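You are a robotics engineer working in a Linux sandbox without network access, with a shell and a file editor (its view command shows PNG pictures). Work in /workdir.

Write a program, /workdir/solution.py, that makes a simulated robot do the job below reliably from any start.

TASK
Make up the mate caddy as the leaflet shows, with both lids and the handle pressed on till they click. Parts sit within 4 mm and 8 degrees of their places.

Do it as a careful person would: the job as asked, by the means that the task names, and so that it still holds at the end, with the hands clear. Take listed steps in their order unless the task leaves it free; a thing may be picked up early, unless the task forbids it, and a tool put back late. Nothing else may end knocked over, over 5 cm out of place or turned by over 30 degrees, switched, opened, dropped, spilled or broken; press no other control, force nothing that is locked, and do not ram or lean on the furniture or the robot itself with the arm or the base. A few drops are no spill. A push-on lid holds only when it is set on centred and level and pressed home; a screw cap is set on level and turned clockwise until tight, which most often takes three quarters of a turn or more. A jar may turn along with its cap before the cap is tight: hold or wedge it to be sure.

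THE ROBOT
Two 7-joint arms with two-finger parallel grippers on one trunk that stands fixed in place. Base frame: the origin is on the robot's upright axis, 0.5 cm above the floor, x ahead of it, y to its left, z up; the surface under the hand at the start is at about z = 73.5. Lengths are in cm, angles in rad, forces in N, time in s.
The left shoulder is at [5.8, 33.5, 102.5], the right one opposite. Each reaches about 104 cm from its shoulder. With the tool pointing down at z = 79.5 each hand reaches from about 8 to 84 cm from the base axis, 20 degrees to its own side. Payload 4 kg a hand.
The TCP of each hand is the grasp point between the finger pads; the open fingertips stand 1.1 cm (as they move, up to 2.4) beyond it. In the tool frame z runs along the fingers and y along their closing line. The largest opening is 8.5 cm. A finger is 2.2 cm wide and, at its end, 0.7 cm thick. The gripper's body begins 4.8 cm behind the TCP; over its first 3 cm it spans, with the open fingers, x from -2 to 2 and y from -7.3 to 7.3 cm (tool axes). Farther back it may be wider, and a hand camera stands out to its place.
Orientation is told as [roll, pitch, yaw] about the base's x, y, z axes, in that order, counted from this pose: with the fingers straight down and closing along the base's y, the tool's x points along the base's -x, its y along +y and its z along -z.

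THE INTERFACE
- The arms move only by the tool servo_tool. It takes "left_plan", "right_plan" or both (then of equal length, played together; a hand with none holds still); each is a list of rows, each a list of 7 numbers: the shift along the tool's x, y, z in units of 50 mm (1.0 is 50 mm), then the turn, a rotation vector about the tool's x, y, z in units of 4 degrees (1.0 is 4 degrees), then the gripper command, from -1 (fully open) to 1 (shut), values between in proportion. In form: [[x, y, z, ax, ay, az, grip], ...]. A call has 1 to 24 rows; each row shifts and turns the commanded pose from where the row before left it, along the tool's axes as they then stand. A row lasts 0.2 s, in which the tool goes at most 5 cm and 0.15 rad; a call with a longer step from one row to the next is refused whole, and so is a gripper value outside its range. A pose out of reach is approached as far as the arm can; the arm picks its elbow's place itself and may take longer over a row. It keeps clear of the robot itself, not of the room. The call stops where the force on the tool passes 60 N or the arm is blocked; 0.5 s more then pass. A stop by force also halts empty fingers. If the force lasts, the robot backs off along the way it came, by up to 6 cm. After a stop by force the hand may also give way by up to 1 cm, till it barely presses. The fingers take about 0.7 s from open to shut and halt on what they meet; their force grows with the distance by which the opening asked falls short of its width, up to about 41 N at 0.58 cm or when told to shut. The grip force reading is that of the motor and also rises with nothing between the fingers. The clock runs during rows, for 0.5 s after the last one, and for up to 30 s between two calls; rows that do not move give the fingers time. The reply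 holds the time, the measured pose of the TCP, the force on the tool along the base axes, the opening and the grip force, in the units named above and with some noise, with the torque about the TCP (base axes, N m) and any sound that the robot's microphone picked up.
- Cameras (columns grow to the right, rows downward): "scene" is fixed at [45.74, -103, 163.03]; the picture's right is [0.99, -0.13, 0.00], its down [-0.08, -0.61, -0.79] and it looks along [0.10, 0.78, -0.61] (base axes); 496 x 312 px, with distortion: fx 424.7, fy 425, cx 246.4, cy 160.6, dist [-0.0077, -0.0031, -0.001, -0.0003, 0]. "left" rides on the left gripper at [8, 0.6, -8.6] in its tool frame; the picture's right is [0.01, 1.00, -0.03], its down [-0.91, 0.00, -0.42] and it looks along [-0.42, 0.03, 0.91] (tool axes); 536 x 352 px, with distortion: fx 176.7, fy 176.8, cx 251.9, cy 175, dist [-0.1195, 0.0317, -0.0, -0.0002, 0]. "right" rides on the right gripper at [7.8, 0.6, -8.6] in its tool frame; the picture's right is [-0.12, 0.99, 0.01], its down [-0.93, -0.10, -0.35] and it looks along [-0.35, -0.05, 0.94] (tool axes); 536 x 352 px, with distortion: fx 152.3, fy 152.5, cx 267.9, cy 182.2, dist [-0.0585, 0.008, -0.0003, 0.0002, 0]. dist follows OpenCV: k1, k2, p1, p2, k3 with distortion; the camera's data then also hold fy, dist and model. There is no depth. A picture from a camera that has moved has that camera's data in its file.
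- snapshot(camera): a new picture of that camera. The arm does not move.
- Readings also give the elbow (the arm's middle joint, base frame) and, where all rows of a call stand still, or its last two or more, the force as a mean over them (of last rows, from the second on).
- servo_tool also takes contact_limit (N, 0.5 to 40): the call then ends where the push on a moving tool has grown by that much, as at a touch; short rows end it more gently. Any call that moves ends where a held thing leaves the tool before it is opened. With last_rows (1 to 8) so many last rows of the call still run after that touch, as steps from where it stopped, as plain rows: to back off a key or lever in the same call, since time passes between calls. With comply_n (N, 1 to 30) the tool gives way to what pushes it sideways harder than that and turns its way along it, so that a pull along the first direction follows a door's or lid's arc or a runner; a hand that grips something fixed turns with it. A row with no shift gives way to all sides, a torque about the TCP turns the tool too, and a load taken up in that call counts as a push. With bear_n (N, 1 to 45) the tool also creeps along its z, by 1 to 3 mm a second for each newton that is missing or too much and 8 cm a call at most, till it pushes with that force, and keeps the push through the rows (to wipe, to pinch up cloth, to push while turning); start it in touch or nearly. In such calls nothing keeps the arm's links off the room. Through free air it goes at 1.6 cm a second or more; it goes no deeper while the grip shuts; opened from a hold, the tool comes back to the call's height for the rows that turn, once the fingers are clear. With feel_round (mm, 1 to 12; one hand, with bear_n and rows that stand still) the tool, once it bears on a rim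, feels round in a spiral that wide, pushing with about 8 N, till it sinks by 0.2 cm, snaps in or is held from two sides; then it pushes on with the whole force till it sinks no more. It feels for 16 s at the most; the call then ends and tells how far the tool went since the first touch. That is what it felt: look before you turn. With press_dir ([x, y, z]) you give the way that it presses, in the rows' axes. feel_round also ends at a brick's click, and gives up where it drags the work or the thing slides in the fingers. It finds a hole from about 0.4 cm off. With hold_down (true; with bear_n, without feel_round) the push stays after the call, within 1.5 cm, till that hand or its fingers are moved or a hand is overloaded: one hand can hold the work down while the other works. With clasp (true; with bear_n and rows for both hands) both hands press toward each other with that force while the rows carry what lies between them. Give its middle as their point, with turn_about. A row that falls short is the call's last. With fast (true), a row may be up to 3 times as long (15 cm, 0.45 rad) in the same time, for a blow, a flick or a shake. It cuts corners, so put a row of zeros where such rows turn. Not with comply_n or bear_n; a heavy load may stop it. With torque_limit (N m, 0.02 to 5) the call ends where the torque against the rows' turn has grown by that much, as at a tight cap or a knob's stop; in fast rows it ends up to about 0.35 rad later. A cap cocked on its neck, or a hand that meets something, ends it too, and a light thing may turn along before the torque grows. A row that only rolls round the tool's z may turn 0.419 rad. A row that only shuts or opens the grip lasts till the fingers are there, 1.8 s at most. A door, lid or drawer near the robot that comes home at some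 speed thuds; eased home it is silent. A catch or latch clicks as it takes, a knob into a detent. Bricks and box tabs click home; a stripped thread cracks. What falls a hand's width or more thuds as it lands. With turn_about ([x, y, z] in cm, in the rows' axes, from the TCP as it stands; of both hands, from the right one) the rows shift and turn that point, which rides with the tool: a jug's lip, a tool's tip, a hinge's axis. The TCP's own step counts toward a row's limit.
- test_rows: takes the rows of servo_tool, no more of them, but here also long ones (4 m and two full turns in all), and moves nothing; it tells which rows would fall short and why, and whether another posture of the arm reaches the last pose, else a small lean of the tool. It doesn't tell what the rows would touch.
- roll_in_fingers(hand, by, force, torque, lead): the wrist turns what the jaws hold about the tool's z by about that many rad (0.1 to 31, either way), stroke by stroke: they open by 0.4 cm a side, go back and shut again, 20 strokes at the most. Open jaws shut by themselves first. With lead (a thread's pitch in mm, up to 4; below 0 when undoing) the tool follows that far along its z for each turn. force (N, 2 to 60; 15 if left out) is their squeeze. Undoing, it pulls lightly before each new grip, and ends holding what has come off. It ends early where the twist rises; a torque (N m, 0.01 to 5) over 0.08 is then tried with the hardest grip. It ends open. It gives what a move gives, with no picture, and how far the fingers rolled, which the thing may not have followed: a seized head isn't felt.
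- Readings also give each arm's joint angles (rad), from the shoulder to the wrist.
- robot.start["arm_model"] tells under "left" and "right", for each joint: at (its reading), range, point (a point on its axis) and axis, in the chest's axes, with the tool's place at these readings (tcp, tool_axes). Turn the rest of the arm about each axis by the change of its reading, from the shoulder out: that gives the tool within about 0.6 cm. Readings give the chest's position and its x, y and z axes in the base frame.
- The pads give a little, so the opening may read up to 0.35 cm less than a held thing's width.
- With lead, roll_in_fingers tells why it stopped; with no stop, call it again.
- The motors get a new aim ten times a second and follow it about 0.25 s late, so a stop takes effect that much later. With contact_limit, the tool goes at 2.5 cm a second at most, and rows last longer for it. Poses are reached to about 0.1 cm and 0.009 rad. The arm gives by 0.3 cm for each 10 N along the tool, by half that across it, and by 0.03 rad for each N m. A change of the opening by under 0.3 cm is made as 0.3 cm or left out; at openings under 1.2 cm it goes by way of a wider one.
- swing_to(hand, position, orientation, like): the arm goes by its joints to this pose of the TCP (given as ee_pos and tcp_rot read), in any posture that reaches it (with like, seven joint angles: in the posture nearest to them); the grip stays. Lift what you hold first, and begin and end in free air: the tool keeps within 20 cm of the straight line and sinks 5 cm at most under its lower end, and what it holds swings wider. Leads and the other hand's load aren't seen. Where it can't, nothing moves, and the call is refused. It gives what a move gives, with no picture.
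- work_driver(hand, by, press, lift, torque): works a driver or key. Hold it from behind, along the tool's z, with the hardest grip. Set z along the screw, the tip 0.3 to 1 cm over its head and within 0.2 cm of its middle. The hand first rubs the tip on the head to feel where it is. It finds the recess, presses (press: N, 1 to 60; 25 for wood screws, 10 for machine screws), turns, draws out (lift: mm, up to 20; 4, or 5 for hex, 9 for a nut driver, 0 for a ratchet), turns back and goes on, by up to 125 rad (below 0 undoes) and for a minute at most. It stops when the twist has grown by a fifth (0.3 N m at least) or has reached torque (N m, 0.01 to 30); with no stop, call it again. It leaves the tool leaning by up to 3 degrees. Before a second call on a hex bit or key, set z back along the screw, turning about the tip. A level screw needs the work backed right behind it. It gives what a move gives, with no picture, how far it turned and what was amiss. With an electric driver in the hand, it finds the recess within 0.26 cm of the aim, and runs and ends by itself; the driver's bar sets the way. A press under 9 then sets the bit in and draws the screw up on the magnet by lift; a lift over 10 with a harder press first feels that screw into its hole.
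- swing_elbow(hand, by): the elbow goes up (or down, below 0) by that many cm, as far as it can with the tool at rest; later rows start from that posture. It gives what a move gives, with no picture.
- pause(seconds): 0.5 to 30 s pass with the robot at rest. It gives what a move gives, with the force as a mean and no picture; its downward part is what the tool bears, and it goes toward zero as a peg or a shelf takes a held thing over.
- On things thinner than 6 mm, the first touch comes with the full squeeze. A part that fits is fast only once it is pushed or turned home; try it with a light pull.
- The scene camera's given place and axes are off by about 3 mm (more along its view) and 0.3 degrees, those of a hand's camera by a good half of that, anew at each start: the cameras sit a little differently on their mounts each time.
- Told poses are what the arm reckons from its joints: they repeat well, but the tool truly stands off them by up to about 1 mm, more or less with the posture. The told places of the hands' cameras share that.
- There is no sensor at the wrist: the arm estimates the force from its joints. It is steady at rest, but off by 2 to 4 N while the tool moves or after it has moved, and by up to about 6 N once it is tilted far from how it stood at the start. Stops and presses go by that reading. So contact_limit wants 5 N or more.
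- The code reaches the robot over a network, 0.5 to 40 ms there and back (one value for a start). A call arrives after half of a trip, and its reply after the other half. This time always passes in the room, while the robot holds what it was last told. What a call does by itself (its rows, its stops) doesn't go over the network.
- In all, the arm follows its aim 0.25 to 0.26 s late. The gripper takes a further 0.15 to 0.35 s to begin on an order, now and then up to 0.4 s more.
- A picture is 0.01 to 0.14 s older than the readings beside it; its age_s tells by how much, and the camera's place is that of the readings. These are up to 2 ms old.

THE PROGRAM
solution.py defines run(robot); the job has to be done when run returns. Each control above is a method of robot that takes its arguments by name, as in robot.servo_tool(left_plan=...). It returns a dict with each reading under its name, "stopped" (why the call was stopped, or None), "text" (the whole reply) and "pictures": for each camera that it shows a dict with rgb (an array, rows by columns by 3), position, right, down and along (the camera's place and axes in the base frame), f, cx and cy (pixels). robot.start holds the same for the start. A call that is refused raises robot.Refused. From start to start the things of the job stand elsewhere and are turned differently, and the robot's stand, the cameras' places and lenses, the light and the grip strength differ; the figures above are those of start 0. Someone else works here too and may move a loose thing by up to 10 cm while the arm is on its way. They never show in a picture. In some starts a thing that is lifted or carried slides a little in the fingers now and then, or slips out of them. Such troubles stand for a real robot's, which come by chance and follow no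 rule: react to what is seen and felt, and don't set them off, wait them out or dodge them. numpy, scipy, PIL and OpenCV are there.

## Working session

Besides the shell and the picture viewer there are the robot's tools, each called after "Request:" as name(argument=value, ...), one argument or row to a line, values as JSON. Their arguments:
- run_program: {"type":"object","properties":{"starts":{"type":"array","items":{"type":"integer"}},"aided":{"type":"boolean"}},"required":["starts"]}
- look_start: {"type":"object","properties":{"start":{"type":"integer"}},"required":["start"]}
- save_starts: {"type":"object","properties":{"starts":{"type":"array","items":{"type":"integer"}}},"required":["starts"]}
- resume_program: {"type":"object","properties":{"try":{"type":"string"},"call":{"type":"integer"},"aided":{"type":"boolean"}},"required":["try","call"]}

Start 0 reads:
clock: 0.0
left_ee_pos: [41.5, 19.84, 111.25]
left_tcp_rot: [-0.002, -0.002, 0.0]
left_ft_force: [0.0, 0.0, 0.0]
left_moment: [0.0, 0.0, 0.0]
left_grip_width: 8.53
left_grasp_force: 0.1
left_joint angles: [-0.459, 0.312, -1.117, 1.452, 0.279, 1.548, 2.498]
left_elbow: [16.7, 39.32, 142.7]
right_ee_pos: [43.53, -14.78, 105.79]
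right_tcp_rot: [0.0, 0.0, 0.0]
right_ft_force: [0.0, 0.0, 0.0]
right_moment: [0.0, 0.0, 0.0]
right_grip_width: 8.53
right_grasp_force: 0.0
right_joint angles: [-0.035, 0.335, -0.681, 1.494, 0.213, 1.386, 2.485]
right_elbow: [19.4, -34.22, 142.32]
chest position: [0.01, -0.01, 102.47]
chest axes: [[1.0, -0.0001, 0.0], [0.0001, 1.0, 0.0], [0.0, 0.0, 1.0]]
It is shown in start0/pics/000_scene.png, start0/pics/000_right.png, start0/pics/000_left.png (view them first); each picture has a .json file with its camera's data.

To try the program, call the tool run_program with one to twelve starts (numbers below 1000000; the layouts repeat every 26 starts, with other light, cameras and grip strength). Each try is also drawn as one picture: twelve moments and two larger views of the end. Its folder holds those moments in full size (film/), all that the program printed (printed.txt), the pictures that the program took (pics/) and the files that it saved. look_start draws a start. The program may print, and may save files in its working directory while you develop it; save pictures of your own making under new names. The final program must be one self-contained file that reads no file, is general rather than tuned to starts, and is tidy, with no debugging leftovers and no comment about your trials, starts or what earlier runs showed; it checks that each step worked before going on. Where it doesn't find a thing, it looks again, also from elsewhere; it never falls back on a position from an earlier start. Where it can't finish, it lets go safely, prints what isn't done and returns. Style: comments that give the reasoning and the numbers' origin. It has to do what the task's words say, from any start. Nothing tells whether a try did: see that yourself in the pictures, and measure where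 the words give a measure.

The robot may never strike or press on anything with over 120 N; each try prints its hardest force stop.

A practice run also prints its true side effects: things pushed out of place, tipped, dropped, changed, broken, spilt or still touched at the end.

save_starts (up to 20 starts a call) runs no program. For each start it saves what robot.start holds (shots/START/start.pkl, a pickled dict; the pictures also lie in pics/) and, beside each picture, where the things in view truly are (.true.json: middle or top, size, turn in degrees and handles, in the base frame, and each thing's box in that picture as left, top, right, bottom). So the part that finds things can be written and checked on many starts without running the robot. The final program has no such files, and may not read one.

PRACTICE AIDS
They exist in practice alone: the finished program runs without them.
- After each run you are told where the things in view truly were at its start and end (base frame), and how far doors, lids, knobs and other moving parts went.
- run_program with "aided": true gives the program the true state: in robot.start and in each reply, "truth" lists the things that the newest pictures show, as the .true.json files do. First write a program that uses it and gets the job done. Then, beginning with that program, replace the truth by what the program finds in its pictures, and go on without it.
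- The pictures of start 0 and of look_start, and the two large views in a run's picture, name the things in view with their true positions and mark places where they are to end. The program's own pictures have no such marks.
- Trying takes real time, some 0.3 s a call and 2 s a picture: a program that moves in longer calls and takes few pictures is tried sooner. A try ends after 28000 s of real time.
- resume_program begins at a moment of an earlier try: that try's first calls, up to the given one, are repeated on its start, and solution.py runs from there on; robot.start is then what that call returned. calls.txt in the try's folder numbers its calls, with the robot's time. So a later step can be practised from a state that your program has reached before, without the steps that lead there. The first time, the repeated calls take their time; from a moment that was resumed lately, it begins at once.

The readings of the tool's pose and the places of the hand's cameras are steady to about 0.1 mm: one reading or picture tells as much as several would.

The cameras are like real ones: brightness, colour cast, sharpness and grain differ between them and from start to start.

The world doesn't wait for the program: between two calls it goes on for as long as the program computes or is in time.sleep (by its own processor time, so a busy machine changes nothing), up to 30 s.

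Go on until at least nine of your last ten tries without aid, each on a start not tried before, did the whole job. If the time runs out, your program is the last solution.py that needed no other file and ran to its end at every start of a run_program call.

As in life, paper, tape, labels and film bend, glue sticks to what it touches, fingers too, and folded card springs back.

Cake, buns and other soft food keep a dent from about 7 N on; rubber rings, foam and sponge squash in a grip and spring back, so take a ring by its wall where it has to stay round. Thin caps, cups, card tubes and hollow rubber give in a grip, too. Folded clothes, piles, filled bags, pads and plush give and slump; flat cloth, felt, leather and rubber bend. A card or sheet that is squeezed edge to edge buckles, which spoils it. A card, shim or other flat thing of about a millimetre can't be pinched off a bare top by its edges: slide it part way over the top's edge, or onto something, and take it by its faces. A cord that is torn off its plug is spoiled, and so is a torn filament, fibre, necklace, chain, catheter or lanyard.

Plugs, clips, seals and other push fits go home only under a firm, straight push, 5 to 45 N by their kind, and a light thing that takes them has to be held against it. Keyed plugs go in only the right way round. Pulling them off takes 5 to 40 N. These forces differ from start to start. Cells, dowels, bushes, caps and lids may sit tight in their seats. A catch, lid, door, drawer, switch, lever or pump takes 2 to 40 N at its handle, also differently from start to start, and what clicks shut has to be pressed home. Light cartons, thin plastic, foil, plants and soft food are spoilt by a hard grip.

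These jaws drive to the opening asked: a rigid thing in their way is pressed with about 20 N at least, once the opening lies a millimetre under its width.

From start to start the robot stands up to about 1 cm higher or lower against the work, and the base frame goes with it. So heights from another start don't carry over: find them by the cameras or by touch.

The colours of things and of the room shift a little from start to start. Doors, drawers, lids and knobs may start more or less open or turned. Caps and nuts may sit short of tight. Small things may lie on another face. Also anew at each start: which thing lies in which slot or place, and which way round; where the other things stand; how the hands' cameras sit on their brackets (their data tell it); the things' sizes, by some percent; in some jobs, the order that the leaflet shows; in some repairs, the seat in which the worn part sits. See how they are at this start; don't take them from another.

```bash
cd /workdir; ls -laR . | head -50; cat start0/pics/*.json; nproc; free -g; python3 -c "import cv2, numpy, scipy; print(cv2.__version__, numpy.__version__, scipy.__version__)"; pip list 2>/dev/null
```

```text
.:
total 16
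drwxr-xr-x  4 agent agent 4096 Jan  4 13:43 .
drwxr-xr-x 22 root  root  4096 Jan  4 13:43 ..
drwxr-xr-x  2 agent agent 4096 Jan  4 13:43 pics
drwxr-xr-x  3 agent agent 4096 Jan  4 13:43 start0

./pics:
total 8
drwxr-xr-x 2 agent agent 4096 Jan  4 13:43 .
drwxr-xr-x 4 agent agent 4096 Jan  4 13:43 ..

./start0:
total 12
drwxr-xr-x 3 agent agent 4096 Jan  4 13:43 .
drwxr-xr-x 4 agent agent 4096 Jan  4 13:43 ..
drwxr-xr-x 2 agent agent 4096 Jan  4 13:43 pics

./start0/pics:
total 776
drwxr-xr-x 2 agent agent   4096 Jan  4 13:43 .
drwxr-xr-x 3 agent agent   4096 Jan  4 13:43 ..
-rw-r--r-- 1 agent agent    272 Jan  1  1970 000_left.json
-rw-r--r-- 1 agent agent 288275 Jan  1  1970 000_left.png
-rw-r--r-- 1 agent agent    276 Jan  1  1970 000_right.json
-rw-r--r-- 1 agent agent 258361 Jan  1  1970 000_right.png
-rw-r--r-- 1 agent agent    275 Jan  1  1970 000_scene.json
-rw-r--r-- 1 agent agent 219720 Jan  1  1970 000_scene.png
{"position": [33.46, 20.47, 119.83], "right": [-0.0082, 0.9997, 0.024], "down": [0.9051, -0.0028, 0.4251], "along": [0.425, 0.0252, -0.9049], "f": 176.7, "cx": 251.9, "cy": 175.0, "fy": 176.8, "dist": [-0.1195, 0.0317, -0.0, -0.0002, 0], "model": "radial", "age_s": 0.022}{"position": [35.76, -14.2, 114.38], "right": [0.1162, 0.9931, -0.0147], "down": [0.9292, -0.1035, 0.3549], "along": [0.3509, -0.0549, -0.9348], "f": 152.3, "cx": 267.9, "cy": 182.2, "fy": 152.5, "dist": [-0.0585, 0.008, -0.0003, 0.0002, 0], "model": "radial", "age_s": 0.055}{"position": [45.74, -103.0, 163.03], "right": [0.9912, -0.1326, 0.0], "down": [-0.0811, -0.606, -0.7913], "along": [0.105, 0.7843, -0.6114], "f": 424.7, "cx": 246.4, "cy": 160.6, "fy": 425.0, "dist": [-0.0077, -0.0031, -0.001, -0.0003, 0], "model": "radial", "age_s": 0.084}2
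               total        used        free      shared  buff/cache   available
Mem:               3           0           3           0           0           3
Swap:              0           0           0
4.12.0 2.3.5 1.16.1
```

View /workdir/start0/pics/000_scene.png

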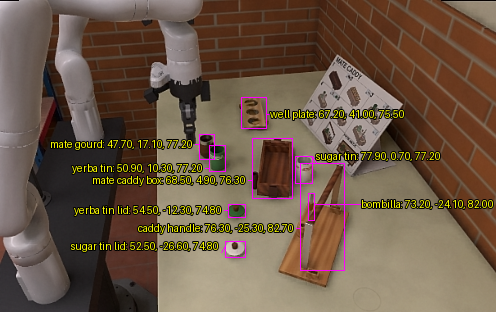

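View /workdir/start0/pics/000_right.png

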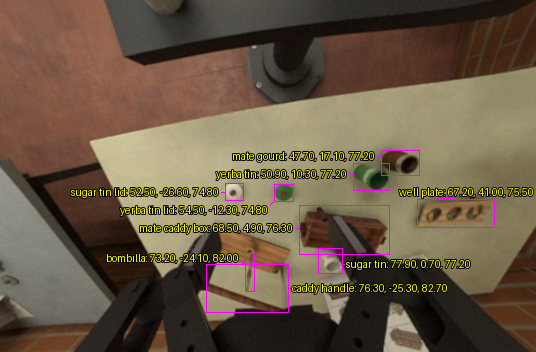

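View /workdir/start0/pics/000_left.png

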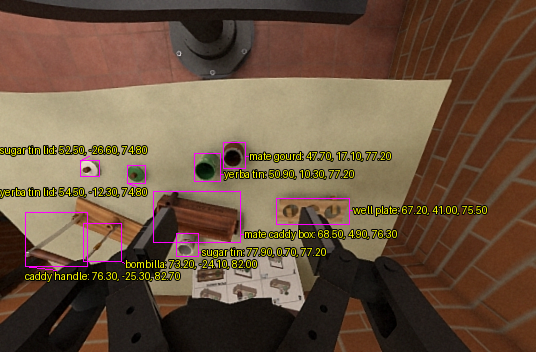

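Request:
save_starts(
  starts=[0,1,2,3,4,5,6,7,8,9,10,11,12],
)

```text
shots/0: start.pkl, pics/000_scene.true.json, pics/000_right.true.json, pics/000_left.true.json
shots/1: start.pkl, pics/000_scene.true.json, pics/000_right.true.json, pics/000_left.true.json
shots/2: start.pkl, pics/000_scene.true.json, pics/000_right.true.json, pics/000_left.true.json
shots/3: start.pkl, pics/000_scene.true.json, pics/000_right.true.json, pics/000_left.true.json
shots/4: start.pkl, pics/000_scene.true.json, pics/000_right.true.json, pics/000_left.true.json
shots/5: start.pkl, pics/000_scene.true.json, pics/000_right.true.json, pics/000_left.true.json
shots/6: start.pkl, pics/000_scene.true.json, pics/000_right.true.json, pics/000_left.true.json
shots/7: start.pkl, pics/000_scene.true.json, pics/000_right.true.json, pics/000_left.true.json
shots/8: start.pkl, pics/000_scene.true.json, pics/000_right.true.json, pics/000_left.true.json
shots/9: start.pkl, pics/000_scene.true.json, pics/000_right.true.json, pics/000_left.true.json
shots/10: start.pkl, pics/000_scene.true.json, pics/000_right.true.json, pics/000_left.true.json
shots/11: start.pkl, pics/000_scene.true.json, pics/000_right.true.json, pics/000_left.true.json
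shots/12: start.pkl, pics/000_scene.true.json, pics/000_right.true.json, pics/000_left.true.json
```

Request:
look_start(
  start=1,
)

```text
clock: 0.0
left_ee_pos: [35.49, 12.54, 115.37]
left_tcp_rot: [0.0, 0.0, 0.0]
left_ft_force: [0.0, 0.0, 0.0]
left_moment: [0.0, 0.0, 0.0]
left_grip_width: 8.53
left_grasp_force: 0.2
left_joint angles: [0.475, 0.112, -0.15, 1.396, 0.017, 1.634, 2.52]
left_elbow: [10.3, 31.4, 144.32]
right_ee_pos: [38.65, -24.98, 114.27]
right_tcp_rot: [0.0, -0.002, 0.0]
right_ft_force: [0.0, 0.0, 0.0]
right_moment: [0.0, 0.0, 0.0]
right_grip_width: 8.53
right_grasp_force: 0.0
right_joint angles: [2.238, -0.564, 1.251, 1.524, 0.546, 1.778, 2.227]
right_elbow: [20.4, -49.7, 138.39]
chest position: [0.03, 0.01, 102.49]
chest axes: [[1.0, 0.0002, 0.0], [-0.0002, 1.0, 0.0], [0.0, 0.0, 1.0]]
pictures: runs/002_start1/pics/000_scene.png, runs/002_start1/pics/000_right.png, runs/002_start1/pics/000_left.png
```

Request:
save_starts(
  starts=[13,14,15,16,17,18,19,20,21,22,23,24,25],
)

```text
shots/13: start.pkl, pics/000_scene.true.json, pics/000_right.true.json, pics/000_left.true.json
shots/14: start.pkl, pics/000_scene.true.json, pics/000_right.true.json, pics/000_left.true.json
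shots/15: start.pkl, pics/000_scene.true.json, pics/000_right.true.json, pics/000_left.true.json
shots/16: start.pkl, pics/000_scene.true.json, pics/000_right.true.json, pics/000_left.true.json
shots/17: start.pkl, pics/000_scene.true.json, pics/000_right.true.json, pics/000_left.true.json
shots/18: start.pkl, pics/000_scene.true.json, pics/000_right.true.json, pics/000_left.true.json
shots/19: start.pkl, pics/000_scene.true.json, pics/000_right.true.json, pics/000_left.true.json
shots/20: start.pkl, pics/000_scene.true.json, pics/000_right.true.json, pics/000_left.true.json
shots/21: start.pkl, pics/000_scene.true.json, pics/000_right.true.json, pics/000_left.true.json
shots/22: start.pkl, pics/000_scene.true.json, pics/000_right.true.json, pics/000_left.true.json
shots/23: start.pkl, pics/000_scene.true.json, pics/000_right.true.json, pics/000_left.true.json
shots/24: start.pkl, pics/000_scene.true.json, pics/000_right.true.json, pics/000_left.true.json
shots/25: start.pkl, pics/000_scene.true.json, pics/000_right.true.json, pics/000_left.true.json
```

```bash
cd /workdir; ls -R shots/0; cat shots/0/pics/000_scene.true.json; echo; python3 -c "
import pickle
s=pickle.load(open('shots/0/start.pkl','rb'))
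for k,v in s.items():
    if k=='pictures':
        for c,p in v.items(): print(c,{a:(b if a!='rgb' else b.shape) for a,b in p.items()})
    else: print(k,v)
"
```

```text
shots/0:
pics
start.pkl

shots/0/pics:
000_left.json
000_left.png
000_left.true.json
000_right.json
000_right.png
000_right.true.json
000_scene.json
000_scene.png
000_scene.true.json
{"time_s": 0.0, "things": [{"name": "mate caddy box", "centre": [68.5, 4.9, 76.3], "size": [26.3, 11.9, 5.7], "yaw": -104.0, "tilt": 0, "foot_top_z": [73.5, 79.2], "box": [252, 138, 292, 198]}, {"name": "well plate", "centre": [67.2, 41.0, 75.5], "size": [22.0, 8.3, 0.6], "yaw": 87.0, "tilt": 0, "foot_top_z": [75.2, 75.8], "box": [241, 97, 266, 128]}, {"name": "yerba tin", "centre": [50.9, 10.3, 77.2], "size": [5.0, 5.0, 7.4], "yaw": -117.0, "tilt": 0, "foot_top_z": [73.5, 80.9], "box": [209, 145, 225, 171]}, {"name": "sugar tin", "centre": [77.9, 0.7, 77.2], "size": [5.0, 5.0, 7.4], "yaw": -41.0, "tilt": 0, "foot_top_z": [73.5, 80.9], "box": [295, 156, 312, 183]}, {"name": "mate gourd", "centre": [47.7, 17.1, 77.2], "size": [5.5, 5.5, 7.4], "yaw": -82.0, "tilt": 0, "foot_top_z": [73.5, 80.9], "box": [199, 134, 214, 159]}, {"name": "bombilla", "centre": [73.2, -24.1, 82.0], "size": [1.2, 1.2, 14.8], "yaw": -45.0, "tilt": 0, "foot_top_z": [74.6, 89.4], "box": [308, 193, 314, 220]}, {"name": "yerba tin lid", "centre": [54.5, -12.3, 74.8], "size": [5.1, 5.1, 2.7], "yaw": -41.0, "tilt": 0, "foot_top_z": [73.5, 76.1], "box": [228, 204, 245, 217]}, {"name": "sugar tin lid", "centre": [52.5, -26.6, 74.8], "size": [5.1, 5.1, 2.7], "yaw": -113.0, "tilt": 0, "foot_top_z": [73.5, 76.1], "box": [225, 241, 245, 257]}, {"name": "caddy handle", "centre": [76.3, -25.3, 82.7], "size": [25.4, 1.9, 16.2], "yaw": 56.0, "tilt": 0, "foot_top_z":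 [74.6, 90.8], "box": [300, 163, 344, 270]}]}
stopped None
text clock: 0.0
left_ee_pos: [41.5, 19.84, 111.25]
left_tcp_rot: [-0.002, -0.002, 0.0]
left_ft_force: [0.0, 0.0, 0.0]
left_moment: [0.0, 0.0, 0.0]
left_grip_width: 8.53
left_grasp_force: 0.1
left_joint angles: [-0.459, 0.312, -1.117, 1.452, 0.279, 1.548, 2.498]
left_elbow: [16.7, 39.32, 142.7]
right_ee_pos: [43.53, -14.78, 105.79]
right_tcp_rot: [0.0, 0.0, 0.0]
right_ft_force: [0.0, 0.0, 0.0]
right_moment: [0.0, 0.0, 0.0]
right_grip_width: 8.53
right_grasp_force: 0.0
right_joint angles: [-0.035, 0.335, -0.681, 1.494, 0.213, 1.386, 2.485]
right_elbow: [19.4, -34.22, 142.32]
chest position: [0.01, -0.01, 102.47]
chest axes: [[1.0, -0.0001, 0.0], [0.0001, 1.0, 0.0], [0.0, 0.0, 1.0]]
clock 0.0
left_ee_pos [41.5, 19.84, 111.25]
left_tcp_rot [-0.002, -0.002, 0.0]
left_ft_force [0.0, 0.0, 0.0]
left_moment [0.0, 0.0, 0.0]
left_grip_width 8.53
left_grasp_force 0.1
left_joint angles [-0.459, 0.312, -1.117, 1.452, 0.279, 1.548, 2.498]
left_elbow [16.7, 39.32, 142.7]
right_ee_pos [43.53, -14.78, 105.79]
right_tcp_rot [0.0, 0.0, 0.0]
right_ft_force [0.0, 0.0, 0.0]
right_moment [0.0, 0.0, 0.0]
right_grip_width 8.53
right_grasp_force 0.0
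right_joint angles [-0.035, 0.335, -0.681, 1.494, 0.213, 1.386, 2.485]
right_elbow [19.4, -34.22, 142.32]
chest position [0.01, -0.01, 102.47]
chest axes [[1.0, -0.0001, 0.0], [0.0001, 1.0, 0.0], [0.0, 0.0, 1.0]]
scene {'position': array([  45.74, -103.  ,  163.03]), 'right': array([ 0.9912, -0.1326,  0.    ]), 'down': array([-0.0811, -0.606 , -0.7913]), 'along': array([ 0.105 ,  0.7843, -0.6114]), 'f': 424.7, 'cx': 246.4, 'cy': 160.6, 'fy': 425.0, 'dist': array([-0.0077, -0.0031, -0.001 , -0.0003,  0.    ]), 'model': 'radial', 'age_s': 0.084, 'rgb': (312, 496, 3)}
right {'position': array([ 35.76, -14.2 , 114.38]), 'right': array([ 0.1162,  0.9931, -0.0147]), 'down': array([ 0.9292, -0.1035,  0.3549]), 'along': array([ 0.3509, -0.0549, -0.9348]), 'f': 152.3, 'cx': 267.9, 'cy': 182.2, 'fy': 152.5, 'dist': array([-0.0585,  0.008 , -0.0003,  0.0002,  0.    ]), 'model': 'radial', 'age_s': 0.055, 'rgb': (352, 536, 3)}
left {'position': array([ 33.46,  20.47, 119.83]), 'right': array([-0.0082,  0.9997,  0.024 ]), 'down': array([ 0.9051, -0.0028,  0.4251]), 'along': array([ 0.425 ,  0.0252, -0.9049]), 'f': 176.7, 'cx': 251.9, 'cy': 175.0, 'fy': 176.8, 'dist': array([-0.1195,  0.0317, -0.    , -0.0002,  0.    ]), 'model': 'radial', 'age_s': 0.022, 'rgb': (352, 536, 3)}
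arm_model {'left': {'at': [-0.45885, 0.31172, -1.11614, 1.45264, 0.2789, 1.54741, 2.49792], 'range': [[-3.05433, 3.05433], [-2.19911, 2.19911], [-3.05433, 3.05433], [0.03491, 2.53073], [-3.05433, 3.05433], [-2.04204, 2.04204], [-3.05433, 3.05433]], 'point': [[6.0, 33.0, -12.84], [5.76, 33.48, 0.0], [11.26, 36.91, 20.02], [16.68, 39.28, 40.22], [32.99, 26.28, 39.95], [41.45, 19.91, 39.73], [41.46, 19.87, 22.98]], 'axis': [[0.0, 0.0, -1.0], [-0.443, 0.8965, 0.0], [0.2749, 0.1358, 0.9518], [0.5722, 0.7725, -0.2755], [0.7997, -0.6, -0.0215], [0.6001, 0.7999, -0.0003], [0.0014, -0.0014, -1.0]], 'slides': [False, False, False, False, False, False, False], 'tcp': [41.48, 19.85, 8.78], 'tool_axes': [[-1.0, -0.0001, -0.0014], [-0.0001, 1.0, -0.0014], [0.0014, -0.0014, -1.0]]}, 'right': {'at': [-0.03578, 0.3351, -0.68033, 1.49453, 0.21206, 1.38614, 2.48552], 'range': [[-3.05433, 3.05433], [-2.19911, 2.19911], [-3.05433, 3.05433], [0.03491, 2.53073], [-3.05433, 3.05433], [-2.04204, 2.04204], [-3.05433, 3.05433]], 'point': [[6.0, -33.0, -12.84], [5.98, -33.54, 0.0], [12.87, -34.42, 19.87], [19.43, -34.16, 39.87], [35.3, -21.15, 36.18], [43.54, -14.78, 34.24], [43.54, -14.76, 17.5]], 'axis': [[0.0, 0.0, 1.0], [0.0357, 0.9994, 0.0], [-0.3287, 0.0118, -0.9444], [-0.5659, 0.7981, 0.2069], [-0.7789, -0.5998, 0.183], [-0.6101, 0.7923, -0.0001], [-0.0005, -0.0003, 1.0]], 'slides': [False, False, False, False, False, False, False], 'tcp': [43.55, -14.76, 3.29], 'tool_axes': [[-1.0, -0.0001, -0.0005], [-0.0001, 1.0, 0.0003], [0.0005, 0.0003, -1.0]]}}
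```

```bash
cd /workdir; mkdir -p dev v; python3 -c "
import json,glob
for s in range(26):
    T={}
    for c in ['scene','left','right']:
        for t in json.load(open(f'shots/{s}/pics/000_{c}.true.json'))['things']: T[t['name']]=t
    print('START',s, json.load(open(f'shots/{s}/pics/000_scene.json'))['position'])
    for n,t in T.items(): print('  ',n,t.get('centre'),t['size'],t['yaw'],t['tilt'],t['foot_top_z'], {k:v for k,v in t.items() if k not in ('name','centre','size','yaw','tilt','foot_top_z','box')} or '')
" > v/truth.txt; head -80 v/truth.txt
python3 -c "
import cv2,numpy as np
for k in range(3):
    ims=[cv2.imread(f'shots/{s}/pics/000_scene.png') for s in range(k*9,min(26,k*9+9))]
    print([i.shape for i in ims])
    ims=[cv2.resize(i,(620,390),interpolation=cv2.INTER_CUBIC) for i in ims]
    while len(ims)<9: ims.append(ims[0]*0)
    cv2.imwrite(f'v/scenes{k}.png',np.vstack([np.hstack(ims[i*3:i*3+3]) for i in range(3)]))
i=cv2.imread('shots/0/pics/000_scene.png')[40:300,180:430]
cv2.imwrite('v/a.png',cv2.resize(i,None,fx=4,fy=4,interpolation=cv2.INTER_CUBIC))
"
```

```text
START 0 [45.74, -103.0, 163.03]
   mate caddy box [68.5, 4.9, 76.3] [26.3, 11.9, 5.7] -104.0 0 [73.5, 79.2] 
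   well plate [67.2, 41.0, 75.5] [22.0, 8.3, 0.6] 87.0 0 [75.2, 75.8] 
   yerba tin [50.9, 10.3, 77.2] [5.0, 5.0, 7.4] -117.0 0 [73.5, 80.9] 
   sugar tin [77.9, 0.7, 77.2] [5.0, 5.0, 7.4] -41.0 0 [73.5, 80.9] 
   mate gourd [47.7, 17.1, 77.2] [5.5, 5.5, 7.4] -82.0 0 [73.5, 80.9] 
   bombilla [73.2, -24.1, 82.0] [1.2, 1.2, 14.8] -45.0 0 [74.6, 89.4] 
   yerba tin lid [54.5, -12.3, 74.8] [5.1, 5.1, 2.7] -41.0 0 [73.5, 76.1] 
   sugar tin lid [52.5, -26.6, 74.8] [5.1, 5.1, 2.7] -113.0 0 [73.5, 76.1] 
   caddy handle [76.3, -25.3, 82.7] [25.4, 1.9, 16.2] 56.0 0 [74.6, 90.8] 
START 1 [33.4, 82.72, 145.35]
   mate caddy box [65.6, -0.5, 77.5] [28.8, 13.0, 6.3] -126.0 0 [74.4, 80.6] 
   well plate [76.1, 32.2, 76.4] [24.1, 9.0, 0.6] -107.0 0 [76.1, 76.7] 
   yerba tin [42.1, 5.1, 78.5] [5.4, 5.4, 8.1] 29.0 0 [74.4, 82.5] 
   sugar tin [56.0, 20.2, 78.5] [5.4, 5.4, 8.1] -33.0 0 [74.4, 82.5] 
   mate gourd [45.6, 22.1, 78.5] [6.0, 6.0, 8.1] 103.0 0 [74.4, 82.5] 
   bombilla [63.1, -36.3, 83.7] [1.4, 1.4, 16.2] -144.0 0 [75.6, 91.8] 
   yerba tin lid [39.8, -12.8, 75.8] [5.6, 5.6, 2.9] -8.0 0 [74.4, 77.3] 
   sugar tin lid [49.1, -39.1, 75.8] [5.6, 5.6, 2.9] 135.0 0 [74.4, 77.3] 
   caddy handle [71.1, -39.2, 84.5] [27.9, 2.1, 17.7] 90.0 0 [75.6, 93.4] 
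START 2 [24.45, -88.89, 144.87]
   mate caddy box [65.7, -6.4, 76.6] [28.4, 12.8, 6.2] -17.0 0 [73.5, 79.7] 
   well plate [73.2, 23.0, 75.0] [23.7, 8.9, 0.6] -52.0 6 [73.5, 76.5] 
   yerba tin [41.7, 29.8, 77.5] [5.3, 5.3, 8.0] 72.0 0 [73.5, 81.5] 
   sugar tin [67.7, 4.3, 77.5] [5.3, 5.3, 8.0] -156.0 0 [73.5, 81.5] 
   mate gourd [38.8, 12.5, 77.5] [5.9, 5.9, 8.0] -110.0 0 [73.5, 81.5] 
   bombilla [72.6, -38.1, 82.7] [1.3, 1.3, 15.9] 78.0 0 [74.8, 90.7] 
   yerba tin lid [52.7, -33.3, 75.0] [5.6, 5.6, 2.9] -78.0 0 [73.5, 76.4] 
   sugar tin lid [63.5, -43.1, 75.0] [5.6, 5.6, 2.9] 171.0 0 [73.5, 76.4] 
   caddy handle [78.4, -35.8, 83.5] [27.4, 2.1, 17.5] 121.0 0 [74.8, 92.2] 
START 3 [22.69, -95.23, 153.08]
   mate caddy box [47.0, -27.2, 76.4] [26.2, 11.9, 5.7] 40.0 0 [73.6, 79.3] 
   well plate [66.1, -2.2, 75.6] [21.9, 8.2, 0.6] -135.0 0 [75.3, 75.9] 
   yerba tin [76.9, 11.6, 77.3] [4.9, 4.9, 7.4] 130.0 0 [73.6, 81.0] 
   sugar tin [45.6, 2.4, 77.3] [4.9, 4.9, 7.4] -120.0 0 [73.6, 81.0] 
   mate gourd [42.7, 11.7, 77.3] [5.4, 5.4, 7.4] -69.0 0 [73.6, 81.0] 
   bombilla [49.7, -57.1, 82.1] [1.2, 1.2, 14.7] -66.0 0 [74.7, 89.4] 
   yerba tin lid [70.8, -58.3, 74.9] [5.1, 5.1, 2.7] -93.0 0 [73.6, 76.3] 
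   sugar tin lid [39.3, -45.7, 74.9] [5.1, 5.1, 2.7] -1.0 0 [73.6, 76.3] 
   caddy handle [56.0, -56.7, 82.8] [25.3, 1.9, 16.1] 53.0 0 [74.7, 90.9] 
   parts board [55.2, -55.9, 76.1] [27.5, 12.3, 4.9] -108.0 0 [73.6, 78.5] 
   ribbed rest [65.6, -2.4, 74.4] [15.4, 6.0, 1.7] -136.0 0 [73.6, 75.3] 
START 4 [22.14, 95.0, 183.53]
   mate caddy box [61.8, 8.5, 77.3] [26.7, 12.1, 5.8] -82.0 0 [74.4, 80.2] 
   well plate [75.9, 30.0, 75.9] [22.3, 8.4, 0.6] -87.0 6 [74.4, 77.4] 
   yerba tin [39.6, 34.5, 78.2] [5.0, 5.0, 7.6] 119.0 0 [74.4, 81.9] 
   sugar tin [61.6, 31.6, 78.2] [5.0, 5.0, 7.6] 93.0 0 [74.4, 81.9] 
   mate gourd [48.0, 24.4, 78.2] [5.6, 5.6, 7.6] -137.0 0 [74.4, 81.9] 
   bombilla [80.1, -21.5, 83.1] [1.3, 1.3, 15.0] -68.0 0 [75.6, 90.6] 
   yerba tin lid [49.7, -13.7, 75.7] [5.2, 5.2, 2.7] 41.0 0 [74.4, 77.1] 
   sugar tin lid [50.0, -3.5, 75.7] [5.2, 5.2, 2.7] -142.0 0 [74.4, 77.1] 
   caddy handle [87.1, -21.7, 83.8] [25.8, 1.9, 16.5] 94.0 0 [75.6, 92.0] 
START 5 [26.24, -120.25, 165.21]
   mate caddy box [63.2, -17.0, 75.8] [25.6, 11.6, 5.6] -103.0 0 [73.1, 78.6] 
   well plate [81.3, 16.9, 75.1] [21.4, 8.0, 0.6] -104.0 0 [74.9, 75.4] 
   yerba tin [62.0, 15.4, 76.7] [4.8, 4.8, 7.2] 140.0 0 [73.1, 80.3] 
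   sugar tin [44.9, -0.8, 76.7] [4.8, 4.8, 7.2] -119.0 0 [73.1, 80.3] 
   mate gourd [51.7, 24.2, 76.7] [5.3, 5.3, 7.2] 106.0 0 [73.1, 80.3] 
   bombilla [65.1, -49.5, 81.4] [1.2, 1.2, 14.4] 74.0 0 [74.2, 88.6] 
   yerba tin lid [52.2, -41.8, 74.4] [5.0, 5.0, 2.6] 57.0 0 [73.1, 75.7] 
   sugar tin lid [78.7, -12.2, 74.4] [5.0, 5.0, 2.6] -83.0 0 [73.1, 75.7] 
   caddy handle [72.4, -48.7, 82.1] [24.8, 1.9, 15.8] 82.0 0 [74.2, 90.0] 
   parts board [70.1, -48.4, 75.5] [26.9, 12.1, 4.8] -98.0 0 [73.1, 77.9] 
START 6 [1.09, -142.06, 189.1]
   mate caddy box [74.1, -21.9, 77.2] [25.9, 11.7, 5.6] 4.0 0 [74.4, 80.0] 
   well plate [75.0, 8.5, 76.5] [21.7, 8.1, 0.6] -84.0 0 [76.2, 76.8] 
   yerba tin [56.0, -5.4, 78.1] [4.9, 4.9, 7.3] 3.0 0 [74.4, 81.7] 
   sugar tin [72.5, 30.3, 78.1] [4.9, 4.9, 7.3] -6.0 0 [74.4, 81.7] 
   mate gourd [61.8, 21.7, 78.1] [5.4, 5.4, 7.3] 100.0 0 [74.4, 81.7] 
   bombilla [57.7, -53.2, 82.8] [1.2, 1.2, 14.6] -81.0 0 [75.5, 90.1] 
   yerba tin lid [55.5, -31.4, 75.7] [5.1, 5.1, 2.6] -24.0 0 [74.4, 77.0] 
   sugar tin lid [56.2, -22.8, 75.7] [5.1, 5.1, 2.6] -72.0 0 [74.4, 77.0] 
   caddy handle [64.2, -52.2, 83.5] [25.1, 1.9, 16.0] 99.0 0 [75.5, 91.5] 
   parts board [61.9, -52.6, 76.8] [27.2, 12.2, 4.9] -81.0 0 [74.4, 79.3] 
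   ribbed rest [74.9, 8.0, 75.3] [16.6, 6.5, 1.8] -99.0 0 [74.4, 76.2] 
START 7 [5.09, -71.93, 166.21]
   mate caddy box [48.2, -23.5, 77.6] [29.5, 13.4, 6.4] 155.0 0 [74.4, 80.8] 
   well plate [79.0, 0.7, 76.0] [24.6, 9.2, 0.6] -115.0 6 [74.4, 77.7] 
   yerba tin [87.2, -6.1, 78.5] [5.6, 5.6, 8.3] -126.0 0 [74.4, 82.7] 
   sugar tin [57.7, -5.3, 78.5] [5.6, 5.6, 8.3] -96.0 0 [74.4, 82.7] 
[(312, 496, 3), (312, 496, 3), (312, 496, 3), (312, 496, 3), (312, 496, 3), (312, 496, 3), (312, 496, 3), (312, 496, 3), (312, 496, 3)]
[(312, 496, 3), (312, 496, 3), (312, 496, 3), (312, 496, 3), (312, 496, 3), (312, 496, 3), (312, 496, 3), (312, 496, 3), (312, 496, 3)]
[(312, 496, 3), (312, 496, 3), (312, 496, 3), (312, 496, 3), (312, 496, 3), (312, 496, 3), (312, 496, 3), (312, 496, 3)]
```

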